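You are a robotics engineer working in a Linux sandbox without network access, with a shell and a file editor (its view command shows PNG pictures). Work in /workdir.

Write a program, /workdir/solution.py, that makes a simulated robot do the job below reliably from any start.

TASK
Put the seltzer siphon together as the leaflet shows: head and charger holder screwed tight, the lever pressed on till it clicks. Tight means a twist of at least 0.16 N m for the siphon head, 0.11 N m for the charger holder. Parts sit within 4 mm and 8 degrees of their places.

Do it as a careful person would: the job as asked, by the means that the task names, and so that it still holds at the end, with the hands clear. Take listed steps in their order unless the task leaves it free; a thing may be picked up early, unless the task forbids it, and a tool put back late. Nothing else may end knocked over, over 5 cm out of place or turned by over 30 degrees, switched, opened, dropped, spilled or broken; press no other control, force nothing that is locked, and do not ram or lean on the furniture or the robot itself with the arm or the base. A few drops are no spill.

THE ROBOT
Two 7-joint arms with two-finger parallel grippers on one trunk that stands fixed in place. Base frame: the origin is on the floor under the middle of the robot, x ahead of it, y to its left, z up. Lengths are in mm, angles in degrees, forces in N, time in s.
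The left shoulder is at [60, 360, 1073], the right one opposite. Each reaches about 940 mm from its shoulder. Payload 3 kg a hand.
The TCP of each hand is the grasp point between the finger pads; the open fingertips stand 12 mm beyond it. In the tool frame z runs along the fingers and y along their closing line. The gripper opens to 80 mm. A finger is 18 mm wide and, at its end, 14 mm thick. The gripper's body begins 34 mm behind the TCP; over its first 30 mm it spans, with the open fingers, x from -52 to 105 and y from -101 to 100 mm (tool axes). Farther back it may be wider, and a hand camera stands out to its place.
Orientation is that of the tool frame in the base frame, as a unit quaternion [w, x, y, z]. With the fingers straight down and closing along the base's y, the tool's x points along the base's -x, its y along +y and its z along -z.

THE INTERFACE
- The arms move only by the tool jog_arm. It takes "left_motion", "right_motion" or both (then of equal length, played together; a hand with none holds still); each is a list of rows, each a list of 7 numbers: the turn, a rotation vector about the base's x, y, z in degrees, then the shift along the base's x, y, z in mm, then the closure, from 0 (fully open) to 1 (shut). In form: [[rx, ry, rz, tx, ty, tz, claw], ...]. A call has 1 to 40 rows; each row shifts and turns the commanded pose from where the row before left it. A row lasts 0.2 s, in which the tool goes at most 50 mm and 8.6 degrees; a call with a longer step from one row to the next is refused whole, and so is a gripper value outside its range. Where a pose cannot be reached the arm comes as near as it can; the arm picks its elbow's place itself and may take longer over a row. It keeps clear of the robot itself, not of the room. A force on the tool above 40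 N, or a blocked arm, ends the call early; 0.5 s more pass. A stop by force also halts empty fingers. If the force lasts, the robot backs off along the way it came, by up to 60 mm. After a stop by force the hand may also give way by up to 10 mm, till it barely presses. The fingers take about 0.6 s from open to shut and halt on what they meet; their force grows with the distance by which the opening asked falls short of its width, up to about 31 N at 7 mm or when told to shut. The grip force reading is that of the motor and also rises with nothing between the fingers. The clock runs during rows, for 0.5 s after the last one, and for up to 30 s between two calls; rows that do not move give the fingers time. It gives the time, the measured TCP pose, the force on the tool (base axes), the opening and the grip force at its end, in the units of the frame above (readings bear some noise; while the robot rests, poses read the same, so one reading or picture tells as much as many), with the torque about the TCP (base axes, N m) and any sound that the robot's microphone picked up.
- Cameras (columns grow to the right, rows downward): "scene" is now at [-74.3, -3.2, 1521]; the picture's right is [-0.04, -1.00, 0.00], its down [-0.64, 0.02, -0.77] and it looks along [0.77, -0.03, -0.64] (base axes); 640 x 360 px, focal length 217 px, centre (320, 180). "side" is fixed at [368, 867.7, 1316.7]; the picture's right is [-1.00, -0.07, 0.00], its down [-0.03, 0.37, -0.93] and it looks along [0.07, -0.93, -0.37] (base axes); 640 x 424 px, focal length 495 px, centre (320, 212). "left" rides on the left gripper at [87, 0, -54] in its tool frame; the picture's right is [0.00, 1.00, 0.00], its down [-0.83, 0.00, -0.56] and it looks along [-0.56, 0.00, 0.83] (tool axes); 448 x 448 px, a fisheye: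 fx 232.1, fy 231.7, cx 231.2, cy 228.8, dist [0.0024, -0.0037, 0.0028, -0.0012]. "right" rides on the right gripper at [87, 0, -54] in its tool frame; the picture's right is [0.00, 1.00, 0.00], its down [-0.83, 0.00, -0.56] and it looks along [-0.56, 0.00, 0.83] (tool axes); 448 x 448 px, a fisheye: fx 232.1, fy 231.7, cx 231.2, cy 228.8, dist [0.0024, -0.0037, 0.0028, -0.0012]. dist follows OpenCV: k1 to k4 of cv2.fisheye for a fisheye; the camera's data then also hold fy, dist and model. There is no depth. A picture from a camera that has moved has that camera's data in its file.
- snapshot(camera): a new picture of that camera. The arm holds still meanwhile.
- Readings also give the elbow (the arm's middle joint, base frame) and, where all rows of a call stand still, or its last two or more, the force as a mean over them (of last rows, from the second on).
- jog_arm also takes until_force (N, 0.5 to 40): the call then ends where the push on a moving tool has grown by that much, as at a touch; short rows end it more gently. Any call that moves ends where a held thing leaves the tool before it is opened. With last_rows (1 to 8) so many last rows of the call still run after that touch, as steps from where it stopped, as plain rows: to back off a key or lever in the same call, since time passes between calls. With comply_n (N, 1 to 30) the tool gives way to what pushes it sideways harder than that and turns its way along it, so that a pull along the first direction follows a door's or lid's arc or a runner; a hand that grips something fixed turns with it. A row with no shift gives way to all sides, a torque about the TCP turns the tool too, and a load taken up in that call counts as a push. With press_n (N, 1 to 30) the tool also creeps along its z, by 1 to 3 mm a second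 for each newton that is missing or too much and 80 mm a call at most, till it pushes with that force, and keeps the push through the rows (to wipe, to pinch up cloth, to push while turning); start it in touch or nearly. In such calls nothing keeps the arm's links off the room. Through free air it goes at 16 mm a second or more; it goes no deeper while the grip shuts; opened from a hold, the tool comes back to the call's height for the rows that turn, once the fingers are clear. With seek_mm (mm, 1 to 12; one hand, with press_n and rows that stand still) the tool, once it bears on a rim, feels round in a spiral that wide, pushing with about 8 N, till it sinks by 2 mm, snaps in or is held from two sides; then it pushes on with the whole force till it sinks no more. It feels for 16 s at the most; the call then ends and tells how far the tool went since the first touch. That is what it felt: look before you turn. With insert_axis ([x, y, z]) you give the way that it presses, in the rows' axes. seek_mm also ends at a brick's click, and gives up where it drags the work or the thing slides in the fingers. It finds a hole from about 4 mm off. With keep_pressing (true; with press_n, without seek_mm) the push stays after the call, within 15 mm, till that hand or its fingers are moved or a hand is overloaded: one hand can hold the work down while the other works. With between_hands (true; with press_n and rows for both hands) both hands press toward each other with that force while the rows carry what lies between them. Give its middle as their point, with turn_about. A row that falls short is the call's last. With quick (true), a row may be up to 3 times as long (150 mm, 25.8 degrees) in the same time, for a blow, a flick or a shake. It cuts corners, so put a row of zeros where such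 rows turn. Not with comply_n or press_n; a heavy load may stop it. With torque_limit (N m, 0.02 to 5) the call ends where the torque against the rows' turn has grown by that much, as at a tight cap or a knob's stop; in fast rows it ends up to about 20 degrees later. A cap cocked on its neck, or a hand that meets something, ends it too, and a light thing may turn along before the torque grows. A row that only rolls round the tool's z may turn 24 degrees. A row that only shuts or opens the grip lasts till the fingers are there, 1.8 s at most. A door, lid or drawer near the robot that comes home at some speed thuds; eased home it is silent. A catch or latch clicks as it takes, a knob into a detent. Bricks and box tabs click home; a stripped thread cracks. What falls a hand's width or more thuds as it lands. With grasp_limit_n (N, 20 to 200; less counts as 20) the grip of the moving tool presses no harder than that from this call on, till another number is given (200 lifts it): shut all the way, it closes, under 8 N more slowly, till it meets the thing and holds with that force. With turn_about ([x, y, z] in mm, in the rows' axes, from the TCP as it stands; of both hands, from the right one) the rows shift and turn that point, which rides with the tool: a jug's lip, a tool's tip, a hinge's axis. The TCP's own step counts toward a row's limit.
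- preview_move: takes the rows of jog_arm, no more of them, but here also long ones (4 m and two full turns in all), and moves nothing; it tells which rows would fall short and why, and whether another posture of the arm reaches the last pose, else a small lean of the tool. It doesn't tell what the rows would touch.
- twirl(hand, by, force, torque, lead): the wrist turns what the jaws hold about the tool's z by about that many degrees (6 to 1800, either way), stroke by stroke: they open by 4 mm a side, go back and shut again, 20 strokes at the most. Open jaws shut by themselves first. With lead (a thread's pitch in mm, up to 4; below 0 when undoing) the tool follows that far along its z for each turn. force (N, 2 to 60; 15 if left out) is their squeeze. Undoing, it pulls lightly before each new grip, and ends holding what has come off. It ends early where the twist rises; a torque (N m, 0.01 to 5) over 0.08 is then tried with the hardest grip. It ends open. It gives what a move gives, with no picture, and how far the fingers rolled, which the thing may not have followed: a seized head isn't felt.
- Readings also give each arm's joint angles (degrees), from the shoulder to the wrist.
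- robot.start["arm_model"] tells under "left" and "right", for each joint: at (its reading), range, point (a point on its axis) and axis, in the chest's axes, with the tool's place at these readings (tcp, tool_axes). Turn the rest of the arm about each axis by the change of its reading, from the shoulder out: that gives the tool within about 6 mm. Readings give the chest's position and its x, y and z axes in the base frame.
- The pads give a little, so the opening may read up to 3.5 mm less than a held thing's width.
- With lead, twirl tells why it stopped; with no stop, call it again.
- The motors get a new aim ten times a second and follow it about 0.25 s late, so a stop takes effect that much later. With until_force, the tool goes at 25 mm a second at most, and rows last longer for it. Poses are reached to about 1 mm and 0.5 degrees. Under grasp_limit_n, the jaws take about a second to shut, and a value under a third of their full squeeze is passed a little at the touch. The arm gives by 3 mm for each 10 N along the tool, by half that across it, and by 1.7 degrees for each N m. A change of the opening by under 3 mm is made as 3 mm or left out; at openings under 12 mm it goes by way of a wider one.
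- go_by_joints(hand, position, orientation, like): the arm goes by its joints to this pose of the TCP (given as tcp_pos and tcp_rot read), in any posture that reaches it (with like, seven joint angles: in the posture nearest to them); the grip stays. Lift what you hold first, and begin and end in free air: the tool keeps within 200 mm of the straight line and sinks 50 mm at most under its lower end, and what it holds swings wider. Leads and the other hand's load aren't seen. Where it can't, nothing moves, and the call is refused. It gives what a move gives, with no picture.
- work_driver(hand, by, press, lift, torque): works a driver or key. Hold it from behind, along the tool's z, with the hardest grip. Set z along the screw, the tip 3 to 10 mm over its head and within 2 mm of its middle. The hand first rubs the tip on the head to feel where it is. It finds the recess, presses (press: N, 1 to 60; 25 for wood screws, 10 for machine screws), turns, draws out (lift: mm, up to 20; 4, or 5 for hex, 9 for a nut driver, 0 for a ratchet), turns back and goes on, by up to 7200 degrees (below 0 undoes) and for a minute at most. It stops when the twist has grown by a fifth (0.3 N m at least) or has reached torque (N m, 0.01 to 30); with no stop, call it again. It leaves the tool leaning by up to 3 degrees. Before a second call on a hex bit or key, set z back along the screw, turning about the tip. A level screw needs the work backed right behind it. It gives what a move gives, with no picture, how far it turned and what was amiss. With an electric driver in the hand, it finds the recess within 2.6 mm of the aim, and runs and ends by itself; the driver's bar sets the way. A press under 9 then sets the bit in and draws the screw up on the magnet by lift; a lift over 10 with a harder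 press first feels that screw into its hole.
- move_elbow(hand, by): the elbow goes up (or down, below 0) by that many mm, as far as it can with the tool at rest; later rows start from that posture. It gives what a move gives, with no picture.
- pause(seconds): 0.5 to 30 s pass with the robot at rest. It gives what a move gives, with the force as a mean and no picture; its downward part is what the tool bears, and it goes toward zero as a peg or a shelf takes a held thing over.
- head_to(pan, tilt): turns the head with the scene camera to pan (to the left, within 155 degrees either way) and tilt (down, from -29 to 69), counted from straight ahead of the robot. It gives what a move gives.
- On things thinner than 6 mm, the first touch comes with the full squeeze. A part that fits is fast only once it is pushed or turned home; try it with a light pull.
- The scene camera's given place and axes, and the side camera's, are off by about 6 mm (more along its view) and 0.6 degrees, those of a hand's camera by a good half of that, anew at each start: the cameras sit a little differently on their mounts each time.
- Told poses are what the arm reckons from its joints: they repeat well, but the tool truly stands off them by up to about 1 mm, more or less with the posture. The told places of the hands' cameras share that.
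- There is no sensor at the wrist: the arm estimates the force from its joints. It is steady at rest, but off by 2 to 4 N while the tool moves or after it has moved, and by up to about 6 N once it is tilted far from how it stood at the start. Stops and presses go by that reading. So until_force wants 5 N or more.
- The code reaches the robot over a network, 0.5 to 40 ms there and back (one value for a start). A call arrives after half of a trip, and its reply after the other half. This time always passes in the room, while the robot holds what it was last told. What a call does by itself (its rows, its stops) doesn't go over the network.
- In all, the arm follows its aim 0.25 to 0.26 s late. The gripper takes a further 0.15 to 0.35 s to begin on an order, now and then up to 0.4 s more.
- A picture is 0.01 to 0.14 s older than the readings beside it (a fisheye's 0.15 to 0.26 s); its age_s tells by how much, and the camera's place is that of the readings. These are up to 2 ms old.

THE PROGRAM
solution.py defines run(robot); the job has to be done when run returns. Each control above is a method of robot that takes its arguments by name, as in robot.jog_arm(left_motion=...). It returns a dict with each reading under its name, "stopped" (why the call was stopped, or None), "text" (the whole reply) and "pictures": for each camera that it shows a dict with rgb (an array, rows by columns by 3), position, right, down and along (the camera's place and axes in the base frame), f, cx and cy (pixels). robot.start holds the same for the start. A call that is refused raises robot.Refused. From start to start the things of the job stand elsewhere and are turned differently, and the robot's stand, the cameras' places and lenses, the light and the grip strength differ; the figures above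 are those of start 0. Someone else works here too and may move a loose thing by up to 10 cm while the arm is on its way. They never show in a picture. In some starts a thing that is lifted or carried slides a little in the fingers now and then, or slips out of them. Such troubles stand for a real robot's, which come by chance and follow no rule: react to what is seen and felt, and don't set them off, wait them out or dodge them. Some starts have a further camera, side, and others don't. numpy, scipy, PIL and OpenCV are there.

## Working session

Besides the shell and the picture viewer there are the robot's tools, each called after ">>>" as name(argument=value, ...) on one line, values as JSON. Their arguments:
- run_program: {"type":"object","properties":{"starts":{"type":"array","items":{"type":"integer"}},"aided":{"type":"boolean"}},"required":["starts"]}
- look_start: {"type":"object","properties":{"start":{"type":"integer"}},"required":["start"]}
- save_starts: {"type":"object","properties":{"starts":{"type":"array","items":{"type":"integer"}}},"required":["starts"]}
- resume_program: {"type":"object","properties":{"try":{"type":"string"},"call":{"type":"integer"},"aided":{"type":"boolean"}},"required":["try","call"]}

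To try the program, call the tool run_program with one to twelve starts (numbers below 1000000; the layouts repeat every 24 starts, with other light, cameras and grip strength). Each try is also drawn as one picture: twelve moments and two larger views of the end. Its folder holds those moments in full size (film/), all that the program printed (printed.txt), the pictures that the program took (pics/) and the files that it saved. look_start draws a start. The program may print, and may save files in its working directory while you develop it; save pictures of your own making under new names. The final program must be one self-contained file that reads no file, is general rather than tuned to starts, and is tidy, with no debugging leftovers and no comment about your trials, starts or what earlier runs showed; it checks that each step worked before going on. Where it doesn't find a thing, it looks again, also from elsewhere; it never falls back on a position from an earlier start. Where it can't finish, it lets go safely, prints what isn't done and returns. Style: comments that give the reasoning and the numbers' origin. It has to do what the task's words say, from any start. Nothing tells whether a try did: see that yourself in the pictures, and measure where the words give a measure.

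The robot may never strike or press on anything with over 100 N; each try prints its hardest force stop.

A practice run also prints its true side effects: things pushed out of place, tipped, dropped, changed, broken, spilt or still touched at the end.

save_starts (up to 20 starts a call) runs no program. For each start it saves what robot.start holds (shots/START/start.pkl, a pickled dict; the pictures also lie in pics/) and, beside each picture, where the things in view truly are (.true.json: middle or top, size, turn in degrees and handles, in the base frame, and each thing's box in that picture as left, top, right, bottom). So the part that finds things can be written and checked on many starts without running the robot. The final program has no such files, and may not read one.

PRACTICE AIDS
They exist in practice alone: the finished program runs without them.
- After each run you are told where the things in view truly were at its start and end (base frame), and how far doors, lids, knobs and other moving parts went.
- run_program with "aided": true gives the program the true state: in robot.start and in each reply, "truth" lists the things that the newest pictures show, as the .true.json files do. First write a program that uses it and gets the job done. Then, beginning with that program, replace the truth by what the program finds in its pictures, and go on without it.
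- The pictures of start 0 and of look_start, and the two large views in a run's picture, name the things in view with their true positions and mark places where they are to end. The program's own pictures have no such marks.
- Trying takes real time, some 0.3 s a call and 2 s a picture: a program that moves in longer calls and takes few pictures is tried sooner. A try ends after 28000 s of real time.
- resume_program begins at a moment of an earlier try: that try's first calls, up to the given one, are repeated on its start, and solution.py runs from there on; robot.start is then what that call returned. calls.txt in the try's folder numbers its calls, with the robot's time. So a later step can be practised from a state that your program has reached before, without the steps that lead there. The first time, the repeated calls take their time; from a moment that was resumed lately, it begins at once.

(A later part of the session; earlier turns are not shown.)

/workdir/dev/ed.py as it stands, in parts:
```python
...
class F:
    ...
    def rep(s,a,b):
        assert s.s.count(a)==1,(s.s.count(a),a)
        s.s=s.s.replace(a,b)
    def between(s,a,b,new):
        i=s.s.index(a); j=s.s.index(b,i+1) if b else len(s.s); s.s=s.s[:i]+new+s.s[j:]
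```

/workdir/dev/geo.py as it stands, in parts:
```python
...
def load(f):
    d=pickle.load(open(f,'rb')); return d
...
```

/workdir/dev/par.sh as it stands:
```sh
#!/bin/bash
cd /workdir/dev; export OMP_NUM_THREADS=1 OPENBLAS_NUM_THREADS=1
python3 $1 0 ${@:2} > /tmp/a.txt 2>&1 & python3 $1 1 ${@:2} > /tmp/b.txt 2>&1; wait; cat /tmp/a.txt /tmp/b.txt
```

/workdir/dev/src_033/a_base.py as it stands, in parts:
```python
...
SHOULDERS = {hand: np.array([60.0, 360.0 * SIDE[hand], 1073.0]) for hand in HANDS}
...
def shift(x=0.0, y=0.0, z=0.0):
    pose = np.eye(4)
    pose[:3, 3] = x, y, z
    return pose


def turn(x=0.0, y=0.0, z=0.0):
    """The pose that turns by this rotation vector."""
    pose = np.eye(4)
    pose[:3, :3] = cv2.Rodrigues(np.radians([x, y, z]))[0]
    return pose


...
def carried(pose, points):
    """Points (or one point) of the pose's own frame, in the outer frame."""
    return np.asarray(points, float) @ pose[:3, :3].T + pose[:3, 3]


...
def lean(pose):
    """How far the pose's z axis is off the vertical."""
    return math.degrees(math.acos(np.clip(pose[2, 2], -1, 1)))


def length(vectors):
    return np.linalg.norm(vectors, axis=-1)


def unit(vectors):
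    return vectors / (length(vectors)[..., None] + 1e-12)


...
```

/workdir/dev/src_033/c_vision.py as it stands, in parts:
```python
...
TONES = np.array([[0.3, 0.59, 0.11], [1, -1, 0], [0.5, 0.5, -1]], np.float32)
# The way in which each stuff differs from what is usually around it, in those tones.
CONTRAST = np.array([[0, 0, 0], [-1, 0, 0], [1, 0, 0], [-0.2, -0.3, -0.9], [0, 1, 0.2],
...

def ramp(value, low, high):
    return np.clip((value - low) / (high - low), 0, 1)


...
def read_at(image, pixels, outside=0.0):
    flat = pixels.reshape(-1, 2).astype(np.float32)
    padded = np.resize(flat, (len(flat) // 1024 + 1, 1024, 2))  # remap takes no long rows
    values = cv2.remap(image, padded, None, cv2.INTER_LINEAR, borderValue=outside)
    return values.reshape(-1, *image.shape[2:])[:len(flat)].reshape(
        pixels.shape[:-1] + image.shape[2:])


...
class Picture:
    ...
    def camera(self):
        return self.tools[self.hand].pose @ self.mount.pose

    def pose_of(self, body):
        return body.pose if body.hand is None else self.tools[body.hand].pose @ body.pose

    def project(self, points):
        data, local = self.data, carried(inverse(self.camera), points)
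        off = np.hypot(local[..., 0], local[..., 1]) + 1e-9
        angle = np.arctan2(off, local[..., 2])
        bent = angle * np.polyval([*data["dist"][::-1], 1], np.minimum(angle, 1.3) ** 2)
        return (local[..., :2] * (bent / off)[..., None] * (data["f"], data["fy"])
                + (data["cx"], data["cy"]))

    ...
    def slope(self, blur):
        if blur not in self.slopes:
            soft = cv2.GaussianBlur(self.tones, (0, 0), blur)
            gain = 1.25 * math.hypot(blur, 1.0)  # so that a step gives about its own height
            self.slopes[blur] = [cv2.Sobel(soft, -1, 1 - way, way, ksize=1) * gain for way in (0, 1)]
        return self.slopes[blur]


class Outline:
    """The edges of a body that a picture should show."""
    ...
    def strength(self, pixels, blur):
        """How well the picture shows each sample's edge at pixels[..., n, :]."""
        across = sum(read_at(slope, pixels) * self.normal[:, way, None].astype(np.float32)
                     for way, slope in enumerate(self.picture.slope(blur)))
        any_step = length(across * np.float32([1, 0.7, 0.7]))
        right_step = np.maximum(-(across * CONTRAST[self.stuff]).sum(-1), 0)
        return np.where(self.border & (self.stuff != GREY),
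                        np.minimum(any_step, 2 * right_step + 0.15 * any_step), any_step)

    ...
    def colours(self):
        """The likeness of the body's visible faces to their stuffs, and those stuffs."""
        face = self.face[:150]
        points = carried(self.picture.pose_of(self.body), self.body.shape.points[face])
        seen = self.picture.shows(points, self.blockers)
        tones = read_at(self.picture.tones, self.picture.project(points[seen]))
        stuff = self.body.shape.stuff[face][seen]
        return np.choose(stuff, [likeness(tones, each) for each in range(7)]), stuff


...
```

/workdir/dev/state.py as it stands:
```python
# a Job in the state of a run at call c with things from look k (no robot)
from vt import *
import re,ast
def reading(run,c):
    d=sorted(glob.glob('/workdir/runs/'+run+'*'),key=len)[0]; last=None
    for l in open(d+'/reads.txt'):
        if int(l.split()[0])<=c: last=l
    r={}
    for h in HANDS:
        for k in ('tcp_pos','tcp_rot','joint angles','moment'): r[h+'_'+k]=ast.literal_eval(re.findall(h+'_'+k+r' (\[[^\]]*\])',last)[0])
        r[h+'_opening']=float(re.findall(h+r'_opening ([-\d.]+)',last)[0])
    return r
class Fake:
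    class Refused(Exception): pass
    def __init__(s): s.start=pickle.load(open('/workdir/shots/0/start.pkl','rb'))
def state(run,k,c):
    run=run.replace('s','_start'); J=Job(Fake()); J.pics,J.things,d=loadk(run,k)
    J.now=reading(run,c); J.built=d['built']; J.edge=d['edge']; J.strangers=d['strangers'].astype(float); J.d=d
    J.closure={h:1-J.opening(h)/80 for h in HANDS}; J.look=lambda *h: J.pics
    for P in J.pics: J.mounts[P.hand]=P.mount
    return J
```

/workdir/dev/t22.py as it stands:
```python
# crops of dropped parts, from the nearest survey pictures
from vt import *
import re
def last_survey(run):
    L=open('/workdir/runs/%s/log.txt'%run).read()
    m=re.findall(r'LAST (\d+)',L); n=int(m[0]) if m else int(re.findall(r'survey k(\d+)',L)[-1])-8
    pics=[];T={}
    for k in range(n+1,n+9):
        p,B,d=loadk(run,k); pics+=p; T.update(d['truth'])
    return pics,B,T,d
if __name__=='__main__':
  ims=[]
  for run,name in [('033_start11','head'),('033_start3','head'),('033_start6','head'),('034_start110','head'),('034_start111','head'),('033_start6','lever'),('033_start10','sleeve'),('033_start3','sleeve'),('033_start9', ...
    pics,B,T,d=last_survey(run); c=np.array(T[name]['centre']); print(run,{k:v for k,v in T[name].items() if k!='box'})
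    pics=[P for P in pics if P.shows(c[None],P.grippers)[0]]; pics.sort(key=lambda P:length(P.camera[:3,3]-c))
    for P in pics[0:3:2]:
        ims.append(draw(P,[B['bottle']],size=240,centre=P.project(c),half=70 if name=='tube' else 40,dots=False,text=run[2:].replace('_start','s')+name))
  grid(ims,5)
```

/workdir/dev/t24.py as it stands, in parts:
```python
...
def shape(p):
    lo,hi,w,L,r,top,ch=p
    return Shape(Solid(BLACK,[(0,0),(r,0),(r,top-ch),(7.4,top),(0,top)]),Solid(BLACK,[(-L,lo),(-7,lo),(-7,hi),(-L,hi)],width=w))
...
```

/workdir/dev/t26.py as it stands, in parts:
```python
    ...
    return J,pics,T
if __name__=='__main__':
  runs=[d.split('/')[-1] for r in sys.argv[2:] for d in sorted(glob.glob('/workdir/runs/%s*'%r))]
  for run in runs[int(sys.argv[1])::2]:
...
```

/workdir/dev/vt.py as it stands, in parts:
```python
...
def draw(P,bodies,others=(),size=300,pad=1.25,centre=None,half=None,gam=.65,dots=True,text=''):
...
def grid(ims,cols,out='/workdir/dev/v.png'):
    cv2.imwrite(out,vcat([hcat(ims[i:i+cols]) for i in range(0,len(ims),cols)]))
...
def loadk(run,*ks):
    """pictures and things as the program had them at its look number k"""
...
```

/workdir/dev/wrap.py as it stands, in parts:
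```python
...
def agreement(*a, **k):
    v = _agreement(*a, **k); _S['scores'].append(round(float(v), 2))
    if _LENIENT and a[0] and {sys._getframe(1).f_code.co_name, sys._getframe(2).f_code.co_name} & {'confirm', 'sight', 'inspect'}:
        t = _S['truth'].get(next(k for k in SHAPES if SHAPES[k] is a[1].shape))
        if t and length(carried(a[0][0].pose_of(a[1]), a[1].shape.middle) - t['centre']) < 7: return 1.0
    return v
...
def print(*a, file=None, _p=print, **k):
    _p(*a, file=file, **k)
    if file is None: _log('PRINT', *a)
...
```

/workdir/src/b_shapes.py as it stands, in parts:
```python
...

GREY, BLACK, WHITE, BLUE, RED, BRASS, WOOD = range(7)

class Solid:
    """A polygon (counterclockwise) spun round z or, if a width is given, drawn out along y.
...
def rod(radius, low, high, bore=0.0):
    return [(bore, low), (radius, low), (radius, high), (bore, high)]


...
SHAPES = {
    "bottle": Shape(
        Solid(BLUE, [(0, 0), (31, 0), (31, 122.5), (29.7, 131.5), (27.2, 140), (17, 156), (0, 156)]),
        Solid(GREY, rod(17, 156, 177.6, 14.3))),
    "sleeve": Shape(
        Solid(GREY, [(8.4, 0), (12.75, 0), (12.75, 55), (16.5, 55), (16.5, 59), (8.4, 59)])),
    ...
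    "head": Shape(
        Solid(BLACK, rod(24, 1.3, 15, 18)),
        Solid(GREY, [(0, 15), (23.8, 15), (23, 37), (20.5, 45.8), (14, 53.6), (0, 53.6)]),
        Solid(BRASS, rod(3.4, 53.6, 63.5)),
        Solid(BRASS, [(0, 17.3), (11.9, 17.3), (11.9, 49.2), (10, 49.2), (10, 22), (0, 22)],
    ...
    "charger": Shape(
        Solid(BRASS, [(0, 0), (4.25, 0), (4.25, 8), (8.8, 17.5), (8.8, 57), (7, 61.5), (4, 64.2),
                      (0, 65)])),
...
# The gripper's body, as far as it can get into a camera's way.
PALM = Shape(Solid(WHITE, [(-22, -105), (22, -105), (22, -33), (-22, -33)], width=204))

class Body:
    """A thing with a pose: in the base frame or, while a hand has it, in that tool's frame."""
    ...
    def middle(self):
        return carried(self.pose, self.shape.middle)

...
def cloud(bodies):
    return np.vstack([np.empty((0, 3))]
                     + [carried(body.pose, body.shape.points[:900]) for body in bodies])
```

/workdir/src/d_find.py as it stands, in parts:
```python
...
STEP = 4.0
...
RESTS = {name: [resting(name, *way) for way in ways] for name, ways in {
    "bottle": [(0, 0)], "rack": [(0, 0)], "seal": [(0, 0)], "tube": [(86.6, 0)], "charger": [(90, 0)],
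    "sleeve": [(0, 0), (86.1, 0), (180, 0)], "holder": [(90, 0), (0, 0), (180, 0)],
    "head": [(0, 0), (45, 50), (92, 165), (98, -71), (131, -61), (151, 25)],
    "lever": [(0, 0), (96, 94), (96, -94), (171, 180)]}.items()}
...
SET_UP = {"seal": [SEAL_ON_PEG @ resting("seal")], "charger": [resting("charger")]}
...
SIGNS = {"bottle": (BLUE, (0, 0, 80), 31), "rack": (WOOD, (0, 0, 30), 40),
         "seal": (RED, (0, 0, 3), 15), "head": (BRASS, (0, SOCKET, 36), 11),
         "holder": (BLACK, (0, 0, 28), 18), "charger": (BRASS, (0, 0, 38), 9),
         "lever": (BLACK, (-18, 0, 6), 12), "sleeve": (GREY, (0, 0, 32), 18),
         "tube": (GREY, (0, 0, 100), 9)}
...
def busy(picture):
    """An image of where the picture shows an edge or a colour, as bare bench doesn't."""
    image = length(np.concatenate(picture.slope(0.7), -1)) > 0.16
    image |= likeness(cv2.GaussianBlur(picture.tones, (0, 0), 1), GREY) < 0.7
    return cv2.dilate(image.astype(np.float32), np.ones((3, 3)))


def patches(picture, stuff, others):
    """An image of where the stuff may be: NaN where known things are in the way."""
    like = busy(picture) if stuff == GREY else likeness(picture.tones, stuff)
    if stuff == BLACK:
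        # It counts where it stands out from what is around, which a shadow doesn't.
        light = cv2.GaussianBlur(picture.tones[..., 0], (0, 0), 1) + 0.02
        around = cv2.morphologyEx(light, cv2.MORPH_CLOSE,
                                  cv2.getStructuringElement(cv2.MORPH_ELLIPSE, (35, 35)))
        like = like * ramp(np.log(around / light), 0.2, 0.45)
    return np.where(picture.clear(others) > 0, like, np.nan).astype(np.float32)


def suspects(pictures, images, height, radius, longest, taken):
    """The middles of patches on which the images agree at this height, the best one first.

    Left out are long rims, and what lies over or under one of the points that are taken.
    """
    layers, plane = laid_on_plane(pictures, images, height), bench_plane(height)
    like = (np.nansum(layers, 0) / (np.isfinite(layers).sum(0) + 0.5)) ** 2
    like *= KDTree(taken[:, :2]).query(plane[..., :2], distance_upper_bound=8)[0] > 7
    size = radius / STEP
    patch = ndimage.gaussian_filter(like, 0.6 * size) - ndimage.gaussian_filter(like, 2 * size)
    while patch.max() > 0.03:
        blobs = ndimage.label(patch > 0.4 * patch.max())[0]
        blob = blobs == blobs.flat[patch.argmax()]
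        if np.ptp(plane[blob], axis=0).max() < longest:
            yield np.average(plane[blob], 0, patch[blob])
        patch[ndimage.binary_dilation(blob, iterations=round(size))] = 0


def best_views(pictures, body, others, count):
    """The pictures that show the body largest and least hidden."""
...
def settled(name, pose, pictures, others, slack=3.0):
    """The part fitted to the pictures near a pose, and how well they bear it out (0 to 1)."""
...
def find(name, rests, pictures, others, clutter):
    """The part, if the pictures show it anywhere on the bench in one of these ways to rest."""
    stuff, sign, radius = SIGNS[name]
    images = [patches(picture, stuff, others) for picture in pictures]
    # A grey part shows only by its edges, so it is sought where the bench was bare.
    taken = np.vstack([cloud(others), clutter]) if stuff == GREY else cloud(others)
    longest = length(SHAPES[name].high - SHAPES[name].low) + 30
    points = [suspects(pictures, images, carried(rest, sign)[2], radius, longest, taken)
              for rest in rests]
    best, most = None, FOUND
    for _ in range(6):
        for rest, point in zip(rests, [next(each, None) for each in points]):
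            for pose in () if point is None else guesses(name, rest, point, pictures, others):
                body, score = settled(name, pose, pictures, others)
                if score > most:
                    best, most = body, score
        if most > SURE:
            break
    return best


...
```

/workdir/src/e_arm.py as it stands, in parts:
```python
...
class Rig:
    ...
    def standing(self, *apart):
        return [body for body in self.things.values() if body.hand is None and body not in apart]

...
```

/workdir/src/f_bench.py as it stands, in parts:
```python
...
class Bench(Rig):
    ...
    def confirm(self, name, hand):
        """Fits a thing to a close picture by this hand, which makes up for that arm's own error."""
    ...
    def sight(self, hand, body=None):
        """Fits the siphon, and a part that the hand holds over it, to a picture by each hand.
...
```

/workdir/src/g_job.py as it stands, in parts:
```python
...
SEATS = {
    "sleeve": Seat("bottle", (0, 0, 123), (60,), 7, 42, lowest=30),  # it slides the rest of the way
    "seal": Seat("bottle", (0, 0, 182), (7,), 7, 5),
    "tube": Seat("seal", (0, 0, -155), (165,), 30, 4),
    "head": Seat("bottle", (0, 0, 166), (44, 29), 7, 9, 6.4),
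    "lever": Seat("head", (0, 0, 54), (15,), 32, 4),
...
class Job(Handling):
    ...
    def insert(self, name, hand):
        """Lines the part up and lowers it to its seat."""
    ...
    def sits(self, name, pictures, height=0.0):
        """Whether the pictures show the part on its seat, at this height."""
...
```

```bash
cd /workdir/dev; cat /tmp/a.txt >/dev/null; cat > /tmp/q.py <<'EOF'
import sys; sys.path.insert(0,'/workdir/dev')
from t22 import *
C={'head': (19, 14, 32.3), 'lever': (-21.5, 0, 8.5)}
runs=[d.split('/')[-1] for d in sorted(glob.glob('/workdir/runs/033_*'))]+['034_start110','034_start111']
ims=[]
for run in runs:
    pics,B,T,d=last_survey(run); K=pickle.load(open('/tmp/found_%s.pkl'%run,'rb'))
    for name in ('seal','head','holder','charger','lever','sleeve','tube'):
        tr=T.get(name)
        if name not in K:
            print(run,name,'MISS',tr and (tr['centre'],tr['tilt'])); continue
        b=Body(SHAPES[name],K[name])
        e=length(carried(b.pose,C.get(name,(0,0,b.shape.middle[2])))-tr['centre']) if tr else 999
        if e>4 or (abs(lean(b.pose)-tr['tilt'])>8 and name!='seal'):
            print(run,name,'at',b.middle.round(),'lean %.0f'%lean(b.pose),'true',tr and (tr['centre'],tr['tilt']),'edge',d['edge'])
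            P=best_views(pics,b,[],1)[0]; ims.append(draw(P,[b],size=200,pad=2,text=run[4:]+name[:3]))
grid(ims,6)
EOF
python3 /tmp/q.py
```

```text
033_start10 head at [751. 584. 768.] lean 92 true ([546.0, -1419.0, 38.0], 91) edge 586.0
033_start10 tube at [1051.  521.  739.] lean 87 true ([96.0, -464.0, 9.0], 87) edge 586.0
033_start11 charger at [659. 551. 739.] lean 90 true ([880.0, -283.0, 739.0], 90) edge 538.0
033_start11 tube at [1045. -739.  739.] lean 87 true ([768.0, 7.0, 779.0], 87) edge 538.0
033_start12 seal at [672.   5. 732.] lean 0 true None edge 538.0
033_start12 head at [766. -61. 761.] lean 0 true None edge 538.0
033_start12 holder at [ 737. -275.  746.] lean 90 true None edge 538.0
033_start12 charger at [895. -10. 739.] lean 90 true None edge 538.0
033_start12 lever at [ 648. -199.  738.] lean 0 true None edge 538.0
033_start12 sleeve at [849. 353. 745.] lean 86 true None edge 538.0
033_start12 tube at [1028. -679.  739.] lean 87 true None edge 538.0
033_start16 charger at [ 700. -613.  739.] lean 90 true ([142.0, 116.0, 55.0], 90) edge 538.0
033_start17 seal at [ 674. -161.  732.] lean 0 true ([670.0, -169.0, 752.0], 63) edge 538.0
033_start17 charger at [796. 413. 739.] lean 90 true ([845.0, 65.0, 739.0], 90) edge 538.0
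033_start17 lever at [972. 520. 737.] lean 171 true ([267.0, 129.0, 8.0], 0) edge 538.0
033_start17 sleeve at [1031.  478.  745.] lean 86 true ([825.0, -32.0, 779.0], 0) edge 538.0
033_start18 head MISS ([-305.0, -389.0, 29.0], 99)
033_start18 tube at [591. 367. 739.] lean 87 true ([588.0, 367.0, 734.0], 90) edge 538.0
033_start2 seal MISS ([246.0, 1277.0, 17.0], 90)
033_start20 seal at [639.  49. 733.] lean 0 true None edge 538.0
033_start20 head at [710. 280. 768.] lean 92 true None edge 538.0
033_start20 holder at [ 772. -275.  746.] lean 90 true None edge 538.0
033_start20 charger at [679.  75. 739.] lean 90 true None edge 538.0
033_start20 lever at [675.   5. 738.] lean 0 true None edge 538.0
033_start20 sleeve at [1019. -672.  760.] lean 180 true None edge 538.0
033_start20 tube MISS None
033_start3 charger at [ 922. -205.  739.] lean 90 true ([918.0, -206.0, 739.0], 90) edge 538.0
033_start6 tube MISS ([804.0, -57.0, 835.0], 5)
034_start110 seal MISS ([601.0, -142.0, 914.0], 0)
034_start110 head at [ 687. -259.  761.] lean 0 true ([689.0, -286.0, 748.0], 151) edge 538.0
034_start110 sleeve at [1015. -671.  745.] lean 86 true ([599.0, -142.0, 882.0], 0) edge 538.0
034_start110 tube at [1031. -417.  739.] lean 87 true ([601.0, -143.0, 846.0], 0) edge 538.0
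034_start111 seal MISS ([616.0, 2.0, 914.0], 0)
034_start111 sleeve at [1052.   89.  745.] lean 86 true ([616.0, 1.0, 882.0], 0) edge 534.0
034_start111 tube at [1019. -537.  739.] lean 87 true ([617.0, 2.0, 846.0], 0) edge 534.0
```

View /workdir/dev/v.png

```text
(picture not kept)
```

```bash
cd /workdir/dev; cat > /tmp/q.py <<'EOF'
import sys; sys.path.insert(0,'/workdir/dev')
from t22 import *
ims=[]
pics,B,T,d=last_survey('034_start110'); tr=T['head']; print({k:v for k,v in tr.items() if k!='box'})
others=[B[k] for k in ('bottle','rack','peg')]
res=[]
for n,rest in enumerate(RESTS['head']):
  if n<4: continue
  for yaw in range(0,360,20):
    R=turn(z=yaw)@rest; c=carried(R,(19,14,32.3)); pose=shift(*(np.array(tr['centre'])-c)[:2])@R
    b,s=settled('head',pose,pics,others,6); res.append((s,n,yaw,b))
res.sort(key=lambda r:-r[0]); print([(round(r[0],2),)+r[1:3] for r in res[:5]]); b=res[0][3]; print(carried(b.pose,(19,14,32.3)),carried(b.pose,SIGNS['head'][1]))
for P in best_views(pics,b,others,4): ims.append(draw(P,[b],size=280,pad=1.4))
imgs=[patches(P,BRASS,others) for P in pics]
print([p.round() for p,_ in zip(suspects(pics,imgs,carried(b.pose,SIGNS['head'][1])[2],11,130,cloud(others)),range(8))])
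for run in ('033_start3','033_start12','033_start20','033_start4'):
    pics,B,T,d=last_survey(run); K=pickle.load(open('/tmp/found_%s.pkl'%run,'rb')); b=Body(SHAPES['charger'],K['charger'])
    for P in best_views(pics,b,[],1): ims+=[draw(P,[b],size=280,pad=1.2),draw(P,[b],size=280,pad=1.2,dots=False)]
grid(ims,4)
EOF
python3 /tmp/q.py
```

```text
{'name': 'siphon head', 'centre': [689.0, -286.0, 748.0], 'size': [86.0, 76.0, 64.0], 'yaw': -82.0, 'tilt': 151, 'foot_top_z': [693.0, 804.0]}
[(np.float64(0.4), 5, 80), (np.float64(0.4), 5, 60), (np.float64(0.24), 5, 100), (np.float64(0.22), 5, 40), (np.float64(0.17), 4, 180)]
[ 689.52 -285.56  747.71] [ 663.06 -267.4   747.58]
[array([ 660., -270.,  748.]), array([816.,   5., 748.]), array([ 970., -748.,  748.]), array([ 662., -512.,  748.]), array([1015., -656.,  748.]), array([ 612., -501.,  748.]), array([ 682., -552.,  748.]), array([ 658., -437.,  748.])]
```

View /workdir/dev/v.png

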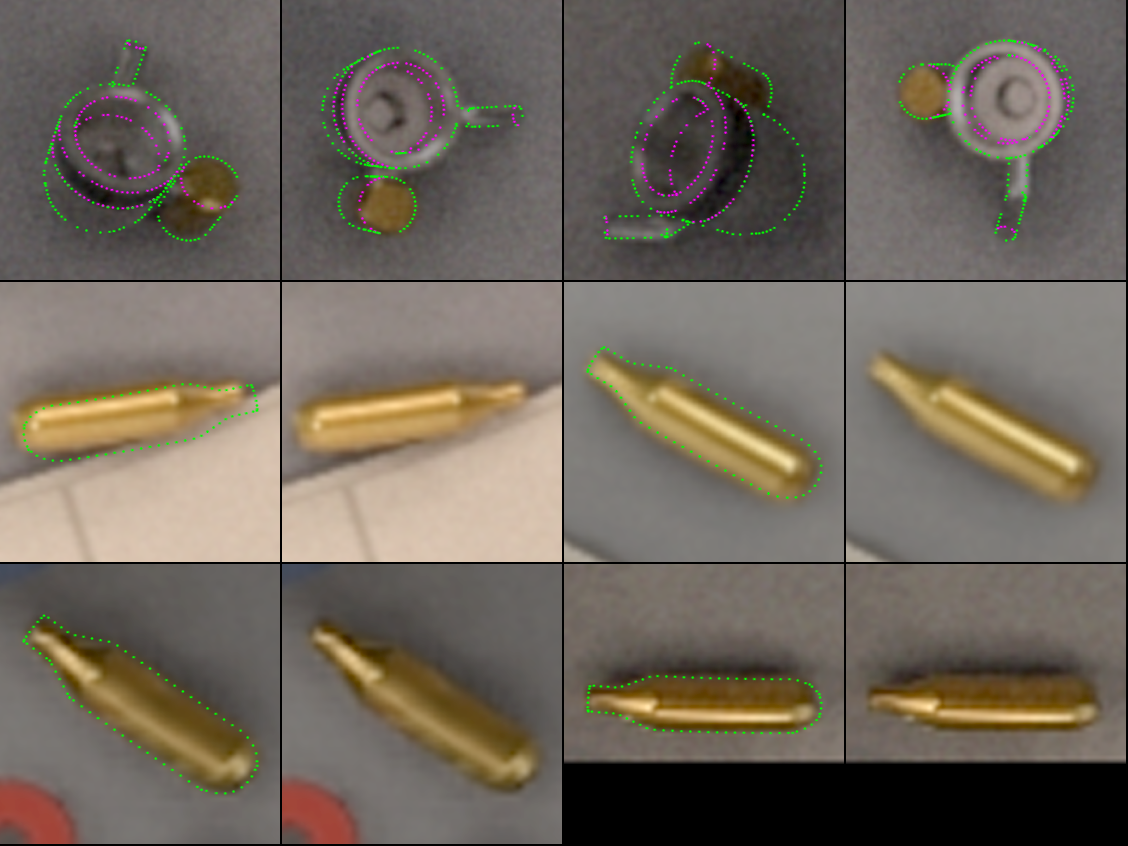

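```bash
cd /workdir/dev; cat > t27.py <<'EOF'
# regression of confirm / sight / sits on stored pictures: t27.py half name runs...
from state import *
C={'head': (19, 14, 32.3), 'lever': (-21.5, 0, 8.5)}
def cases(run,name):
    L=open('/workdir/runs/%s/log.txt'%run).read().split('\n'); last=None
    for l in L:
        w=l.split()
        if len(w)<5: continue
        if w[2]=='confirm' and w[5]==name: yield 'confirm',int(w[3][1:]),int(w[0][1:])
        if w[2]=='sight':
            last=int(w[3][1:]),int(w[0][1:])
            if '| '+name in l: yield ('held',)+last
        if w[2]=='inspect' and w[3]==name: yield ('sits',)+last
def redo(run,kind,k,c,name):
    J=state(run.replace('_start','s'),k,c); b=J.things[name]; h=J.pics[0].hand
    try:
        if kind=='confirm': J.confirm(name,h)
        elif kind=='held': J.sight(h,b)
        else: J.sits(name,J.sight(h),SEATS[name].rest if name not in J.built else 0)
    except Trouble as e: return J,b,0,np.full(3,9.)
    t=J.d['truth'].get(name); P=J.pics[0]
    e=carried(P.pose_of(b),C.get(name,(0,0,b.shape.middle[2])))-t['centre'] if t else np.zeros(3)
    base='head' if 'head' in J.built else 'bottle'; t=J.d['truth'].get(base)
    if kind=='held' and t: e-=carried(J.things[base].pose,C.get(base,(0,0,SHAPES[base].middle[2])))-t['centre']
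    return J,b,agreement(J.pics,b,J.standing()),e
if __name__=='__main__':
  runs=[d.split('/')[-1] for r in sys.argv[3:] for d in sorted(glob.glob('/workdir/runs/%s*'%r))]
  for name in sys.argv[2].split(',')[int(sys.argv[1])::2]:
    R={}
    for run in runs:
        seen={}
        for kind,k,c in cases(run,name):
            seen[kind]=seen.get(kind,0)+1
            if seen[kind]>3: continue
            J,b,s,e=redo(run,kind,k,c,name); R.setdefault(kind+('B' if name in J.built else ''),[]).append((s,length(e[:2]),e[2],run[:3]+run[9:]+':%d'%k))
    for kind,r in R.items():
        s,e,z=np.array([x[:3] for x in r]).T
        print(name,kind,len(r),'score',np.percentile(s,[0,10,50]),r[s.argmin()][3],'xy',np.percentile(e,[50,90,100]),r[e.argmax()][3],'z',np.percentile(z,[0,50,100]),flush=True)
EOF
time ./par.sh t27.py head,charger 029 034
cat > /tmp/q.py <<'EOF'
import sys; sys.path.insert(0,'/workdir/dev')
from t27 import *
# mean rectified picture of the charger's yellowness (held, side view)
acc=[]
for run in [d.split('/')[-1] for d in sorted(glob.glob('/workdir/runs/029*'))+sorted(glob.glob('/workdir/runs/034*'))]:
    for kind,k,c in list(cases(run,'charger')):
        if kind!='held': continue
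        J,b,s,e=redo(run,kind,k,c,'charger'); P=J.pics[1]; T=P.pose_of(b)
        side=unit(np.cross(T[:3,2],P.camera[:3,3]-T[:3,3])); r,z=np.meshgrid(np.arange(-14,14,.1),np.arange(40,-6,-.1))
        pts=T[:3,3]+r[...,None]*side+z[...,None]*T[:3,2]
        if abs(unit(P.camera[:3,3]-T[:3,3])[2])<.3: acc.append(read_at(P.data['rgb'].astype(np.float32),P.project(pts)))
        break
print(len(acc)); ims=[]
for a in [np.mean(acc,0)]+acc[:3]:
    im=np.ascontiguousarray((255*(a/255)**.7)[:,:,::-1].astype(np.uint8))
    for z in range(0,40,5): cv2.line(im,(0,400-10*z),(12,400-10*z),(0,255,0)); cv2.putText(im,str(z),(14,404-10*z),0,.4,(0,255,0))
    for s in (1,-1): cv2.polylines(im,[np.array([(140+s*10*r,400-10*z) for r,z in [(0,0),(4.25,0),(4.25,8),(8.8,17.5),(8.8,40)]],np.int32)],False,(0,255,0))
    ims.append(im)
grid(ims,4)
EOF
python3 /tmp/q.py
```

```text
head confirm 35 score [0.39 0.52 0.73] 034107:27 xy [1.14 2.27 3.17] 034110:27 z [-1. -1. -1.]
head held 45 score [0.71 0.76 0.8 ] 034116:28 xy [0.93 1.37 1.77] 0295:27 z [-0.02  1.16  2.99]
head sits 15 score [0.62 0.71 0.77] 034113:32 xy [1.13 1.56 2.07] 0294:32 z [0.7 0.7 0.7]
head confirmB 15 score [0.74 0.76 0.8 ] 034116:33 xy [1.05 2.65 2.76] 0297:42 z [-0.3  0.7  0.7]
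head sitsB 14 score [0.77 0.78 0.81] 0295:68 xy [0.99 2.13 3.31] 0295:68 z [0.3 0.3 0.3]
charger confirm 28 score [0.79 0.91 0.97] 0295:53 xy [1.12 1.93 3.12] 034117:123 z [0.4 0.4 0.4]
charger held 29 score [0.71 0.8  0.86] 0292:43 xy [0.64 1.11 1.5 ] 034107:45 z [-1.3  -0.55  0.44]
charger sits 14 score [0.64 0.67 0.79] 0295:56 xy [1.05 2.16 2.28] 034116:73 z [0.4  0.4  0.44]
1
real	0m33.736s
user	0m45.689s
sys	0m0.953s
```

View /workdir/dev/v.png

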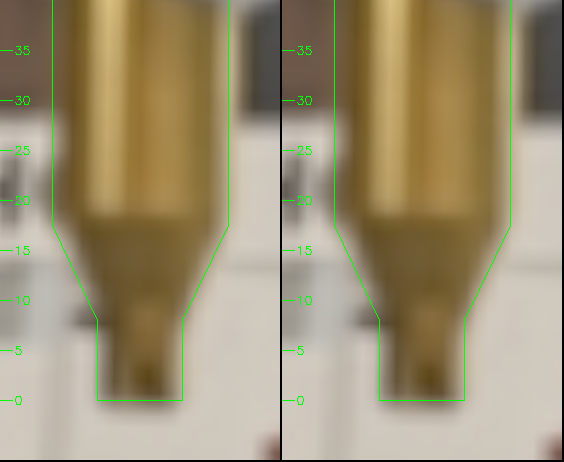

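```bash
cd /workdir/dev; cat > /tmp/e.py <<'EOF'
import sys; sys.path.insert(0,'/workdir/dev')
from ed import F
with F('src/b_shapes.py') as f:
    f.rep('''        Solid(BLACK, rod(24, 1.3, 15, 18)),
        Solid(GREY, [(0, 15), (23.8, 15), (23, 37), (20.5, 45.8), (14, 53.6), (0, 53.6)]),
''','''        Solid(BLACK, rod(24, 1.3, 15, 22)),
        Solid(GREY, [(18, 0), (23.6, 0), (23.8, 15), (23, 37), (20.5, 45.8), (14, 53.6), (0, 53.6),
                     (0, 15), (18, 15)]),
''')
    f.rep("[(0, 0), (4.25, 0), (4.25, 8), (8.8, 17.5), (8.8, 57)","[(0, 0), (4.1, 0), (4.1, 8.5), (8.8, 19), (8.8, 57)")
with F('src/d_find.py') as f:
    f.rep('''    # A grey part shows only by its edges, so it is sought where the bench was bare.
    taken = np.vstack([cloud(others), clutter]) if stuff == GREY else cloud(others)
''','''    taken = np.vstack([cloud(others), clutter])
''')
    f.rep('''    Left out are long rims, and what lies over or under one of the points that are taken.
''','''    Left out are long rims, what lies over or under one of the points that are taken, and
    what is too far off for either arm.
''')
    f.rep('''    size = radius / STEP
''','''    like *= np.min([length(plane - shoulder) for shoulder in SHOULDERS.values()], 0) < 1000
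    size = radius / STEP
''')
EOF
python3 /tmp/e.py; ./par.sh t27.py head,charger 029 034; time ./par.sh t25.py
```

```text
head confirm 35 score [0.47 0.58 0.72] 0297:27 xy [1.14 2.49 3.56] 034110:27 z [-1. -1. -1.]
head held 45 score [0.74 0.76 0.8 ] 0295:28 xy [0.82 1.31 1.65] 034109:28 z [0.07 1.17 2.12]
head sits 15 score [0.66 0.69 0.78] 0292:29 xy [1.13 1.64 2.02] 0294:32 z [0.7 0.7 0.7]
head confirmB 15 score [0.73 0.75 0.81] 034116:33 xy [1.14 2.56 2.92] 0297:42 z [-0.3  0.7  0.7]
head sitsB 14 score [0.76 0.77 0.8 ] 0296:74 xy [1.22 2.07 2.24] 034117:140 z [0.3 0.3 0.3]
charger confirm 28 score [0.78 0.93 0.98] 0295:53 xy [1.16 1.96 2.76] 034117:122 z [0.4 0.4 0.4]
charger held 29 score [0.72 0.79 0.85] 0292:43 xy [0.61 1.17 1.58] 034107:45 z [-1.63 -0.8   0.27]
charger sits 14 score [0.63 0.68 0.75] 0295:56 xy [1.16 2.12 2.19] 0290:48 z [0.4  0.4  0.44]
10 sea 0.98(732/0) hea BAD e2146 l131 0.44(38/91) 15s hol 1.00(746/90) cha 0.57(739/90) lev 0.94(738/0) sle 0.87(745/86) tub MISS(9/87)
12 sea BAD e999 l0 0.99(none) hea BAD e999 l0 0.75(none) 17s hol BAD e999 l90 0.97(none) cha BAD e999 l90 0.59(none) lev BAD e999 l0 0.91(none) sle BAD e999 l86 0.77(none) tub MISS(none)
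17 sea BAD e21 l0 0.00(752/63) hea 0.81(762/0) hol 0.98(746/90) cha 0.50(739/90) lev BAD e906 l0 0.43(8/0) 9s sle MISS(779/0) tub 0.85(739/87)
2 sea MISS(17/90) hea 0.71(762/0) 17s hol 0.98(746/90) cha 0.69(762/0) lev 0.90(738/0) sle 0.82(759/0) tub 0.83(739/87)
3 sea 0.91(752/0) hea 0.64(757/131) 21s hol 0.97(746/90) cha 0.67(739/90) lev 0.86(738/0) sle 0.68(759/180) tub 0.74(739/87) 6s
6 sea 0.50(751/57) hea 0.69(753/45) 21s hol 0.94(746/90) cha 0.55(739/90) lev 0.86(741/96) sle 0.82(745/86) tub BAD e377 l87 0.43(835/5)
110 sea MISS(914/0) hea 0.62(748/151) 16s hol 0.96(746/90) cha 0.84(762/0) lev 0.82(738/0) sle BAD e225 l86 0.50(882/0) tub MISS(846/0)
11 sea 0.93(752/0) hea BAD e8 l131 0.52(757/131) 20s hol 0.98(746/90) cha 0.66(739/90) lev 0.91(738/0) sle 0.77(745/86) tub BAD e777 l87 0.45(779/87)
16 sea 0.99(732/180) hea 0.74(762/0) 12s hol 0.94(746/90) cha MISS(55/90) lev 0.92(738/0) sle 0.89(745/86) tub 0.73(739/87)
18 sea 0.96(732/0) hea MISS(29/99) hol 0.95(746/90) cha 0.78(762/0) lev 0.87(738/0) sle 0.81(745/86) tub BAD e6 l87 0.65(734/90)
20 sea BAD e999 l0 0.99(none) hea BAD e999 l92 0.73(none) 21s hol BAD e999 l90 0.97(none) cha BAD e999 l90 0.64(none) lev BAD e999 l0 0.89(none) sle BAD e999 l0 0.47(none) tub MISS(none)
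4 sea 0.99(732/0) hea 0.67(762/0) 21s hol 0.98(746/90) cha 0.73(739/90) lev 0.93(738/0) sle 0.95(759/0) tub 0.79(739/87)
9 sea 0.95(752/0) hea 0.65(762/0) 27s hol 0.95(746/90) cha 0.57(739/90) lev 0.87(738/0) sle 0.83(744/86) tub 0.79(739/87)
111 sea MISS(914/0) hea 0.65(753/45) 16s hol 0.95(746/90) cha 0.84(762/0) lev 0.91(738/0) sle BAD e602 l86 0.47(882/0) tub BAD e307 l87 0.64(846/0)
real	3m30.661s
user	6m49.312s
sys	0m0.447s
```

```bash
cd /workdir/dev; cat > /tmp/q.py <<'EOF'
import sys; sys.path.insert(0,'/workdir/dev')
from t22 import *
ims=[]
for run,name in (('033_start17','charger'),('033_start6','charger'),('033_start11','head'),('034_start111','tube')):
    pics,B,T,d=last_survey(run); K=pickle.load(open('/tmp/found_%s.pkl'%run,'rb')); b=Body(SHAPES[name],K[name])
    others=[Body(SHAPES[k],p) for k,p in K.items() if k!=name]
    for P in best_views(pics,b,others,4): ims+=[draw(P,[b],others,size=250,pad=1.3,text='%.2f col %.2f'%(agreement([P],b,others),Outline(P,b,others).colours()[0].mean()))]
    while len(ims)%4: ims.append(ims[0]*0)
grid(ims,4)
EOF
python3 /tmp/q.py
```

```text
(no output)
```

View /workdir/dev/v.png

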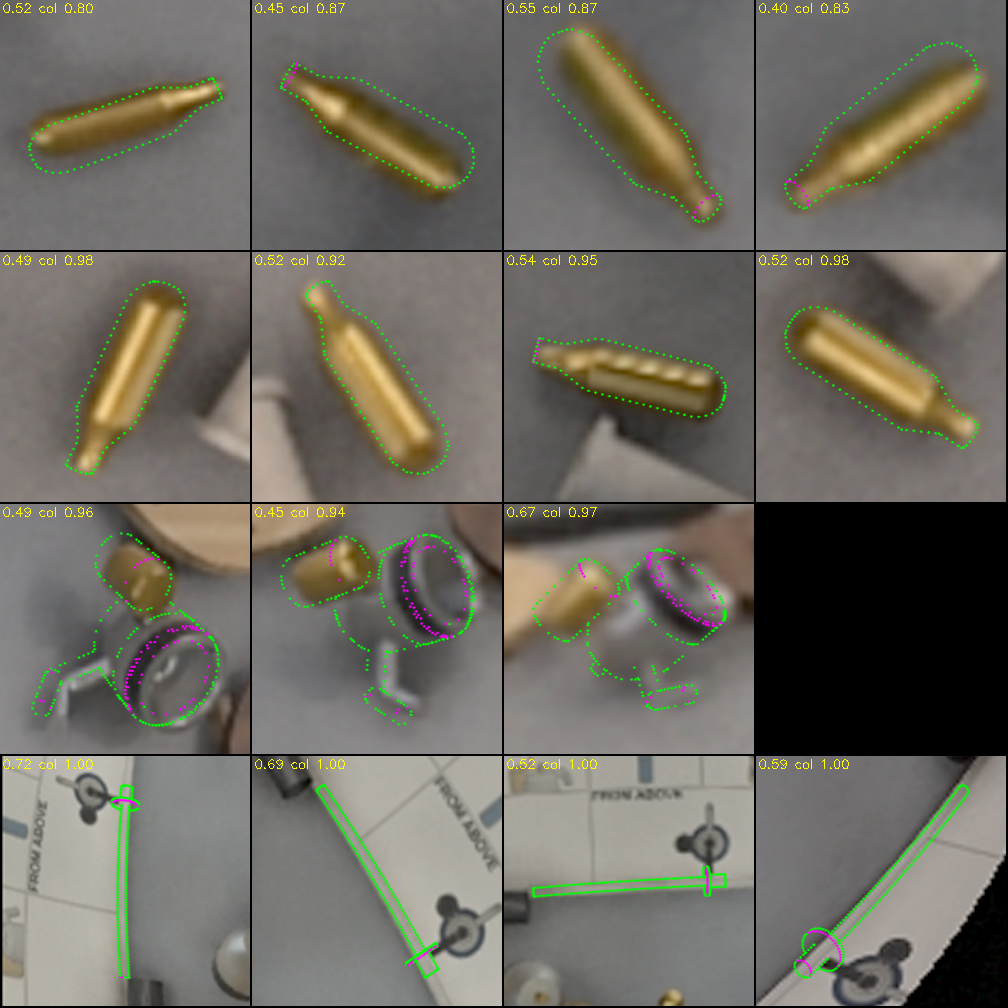

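```bash
cd /workdir/dev; cp -r ../src src_035pre; cat > /tmp/e.py <<'EOF'
import sys; sys.path.insert(0,'/workdir/dev')
from ed import F
with F('src/c_vision.py') as f:
    f.between("# The way in which each stuff differs","\n\ndef ramp",'''# The way in which each stuff differs from what is usually around it: in those tones, or in
# how yellow it is for its brightness. That tells the outline of brass from its highlights.
CONTRAST = np.array([[0, 0, 0, 0], [-1, 0, 0, 0], [-0.2, -0.3, -0.9, 0], [0, 1, 0.2, 0],
                     [0, 0, 0, 0.5], [0.2, 0.3, 1, 0]], np.float32)
''')
    f.rep('''    if stuff == BLACK:
        return ramp(light, 0.9, 0.65) * plain
    return ramp(light, 0.8, 1.15) * plain if stuff == WHITE else plain
''','''    return ramp(light, 0.9, 0.65) * plain if stuff == BLACK else plain
''')
    f.rep('''            gain = 1.25''','''            soft = np.dstack([soft, soft[..., 2] / (soft[..., 0] + 0.15)])
            gain = 1.25''')
    f.rep("np.float32([1, 0.7, 0.7])","np.float32([1, 0.7, 0.7, 0])")
    f.rep("for each in range(7)]","for each in range(6)]")
with F('src/b_shapes.py') as f:
    f.rep("GREY, BLACK, WHITE, BLUE, RED, BRASS, WOOD = range(7)","GREY, BLACK, BLUE, RED, BRASS, WOOD = range(6)")
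    f.rep("Solid(WHITE,","Solid(GREY,")
with F('src/d_find.py') as f:
    f.rep("length(np.concatenate(picture.slope(0.7), -1)) > 0.16","length(np.hypot(*picture.slope(0.7))[..., :3]) > 0.16")
EOF
python3 /tmp/e.py; ./par.sh t27.py head,charger 029 034
cat > t28.py <<'EOF'
from t22 import *
runs=[d.split('/')[-1] for d in sorted(glob.glob('/workdir/runs/033_*'))]+['034_start110','034_start111']
C={'head': (19, 14, 32.3), 'lever': (-21.5, 0, 8.5)}
name=sys.argv[2]; out=[]
for run in runs[int(sys.argv[1])::2]:
    pics,B,T,d=last_survey(run); S=loadk(run,9)[2]['strangers'].astype(float); S=S[S[:,2]<760]
    K=pickle.load(open('/tmp/found_%s.pkl'%run,'rb')); others=[Body(SHAPES[k],p) for k,p in K.items() if k!=name]
    b=find(name,SET_UP.get(name,[])+RESTS[name],pics,others,S); tr=T.get(name)
    out.append('%s %s'%(run[9:],'MISS' if b is None else '%.2f e%.0f l%.0f'%(settled(name,b.pose,pics,others)[1],length(carried(b.pose,C.get(name,(0,0,b.shape.middle[2])))-tr['centre']) if tr else -1,lean(b.pose))))
print(*out,sep='; ')
EOF
./par.sh t28.py charger
```

```text
head confirm 35 score [0.43 0.56 0.72] 034107:27 xy [1.15 2.43 3.58] 034110:27 z [-1. -1. -1.]
head held 45 score [0.74 0.75 0.79] 0298:30 xy [0.89 1.32 1.57] 0292:26 z [0.05 1.15 1.93]
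head sits 15 score [0.63 0.7  0.75] 0292:29 xy [1.2  1.61 1.97] 0294:32 z [0.7 0.7 0.7]
head confirmB 15 score [0.69 0.74 0.81] 034116:33 xy [0.91 2.54 2.96] 0297:42 z [-0.3  0.7  0.7]
head sitsB 14 score [0.76 0.77 0.79] 0295:68 xy [1.26 2.08 2.24] 034117:140 z [0.3 0.3 0.3]
charger confirm 28 score [0.78 0.88 0.97] 0295:53 xy [1.13 1.93 3.11] 034117:122 z [0.4 0.4 0.4]
charger held 29 score [0.71 0.77 0.83] 0297:57 xy [0.73 1.29 1.48] 034107:45 z [-2.   -0.69  0.41]
charger sits 14 score [0.56 0.64 0.77] 0295:56 xy [1.18 2.13 2.19] 0290:48 z [0.4  0.4  0.44]
10 0.89 e2 l90; 12 0.89 e-1 l90; 17 0.79 e1 l90; 2 0.80 e1 l0; 3 0.83 e2 l90; 6 0.93 e1 l90; 110 0.91 e1 l0
11 0.89 e2 l90; 16 MISS; 18 0.89 e1 l0; 20 0.90 e-1 l90; 4 0.94 e2 l90; 9 0.91 e1 l90; 111 0.90 e1 l0
```

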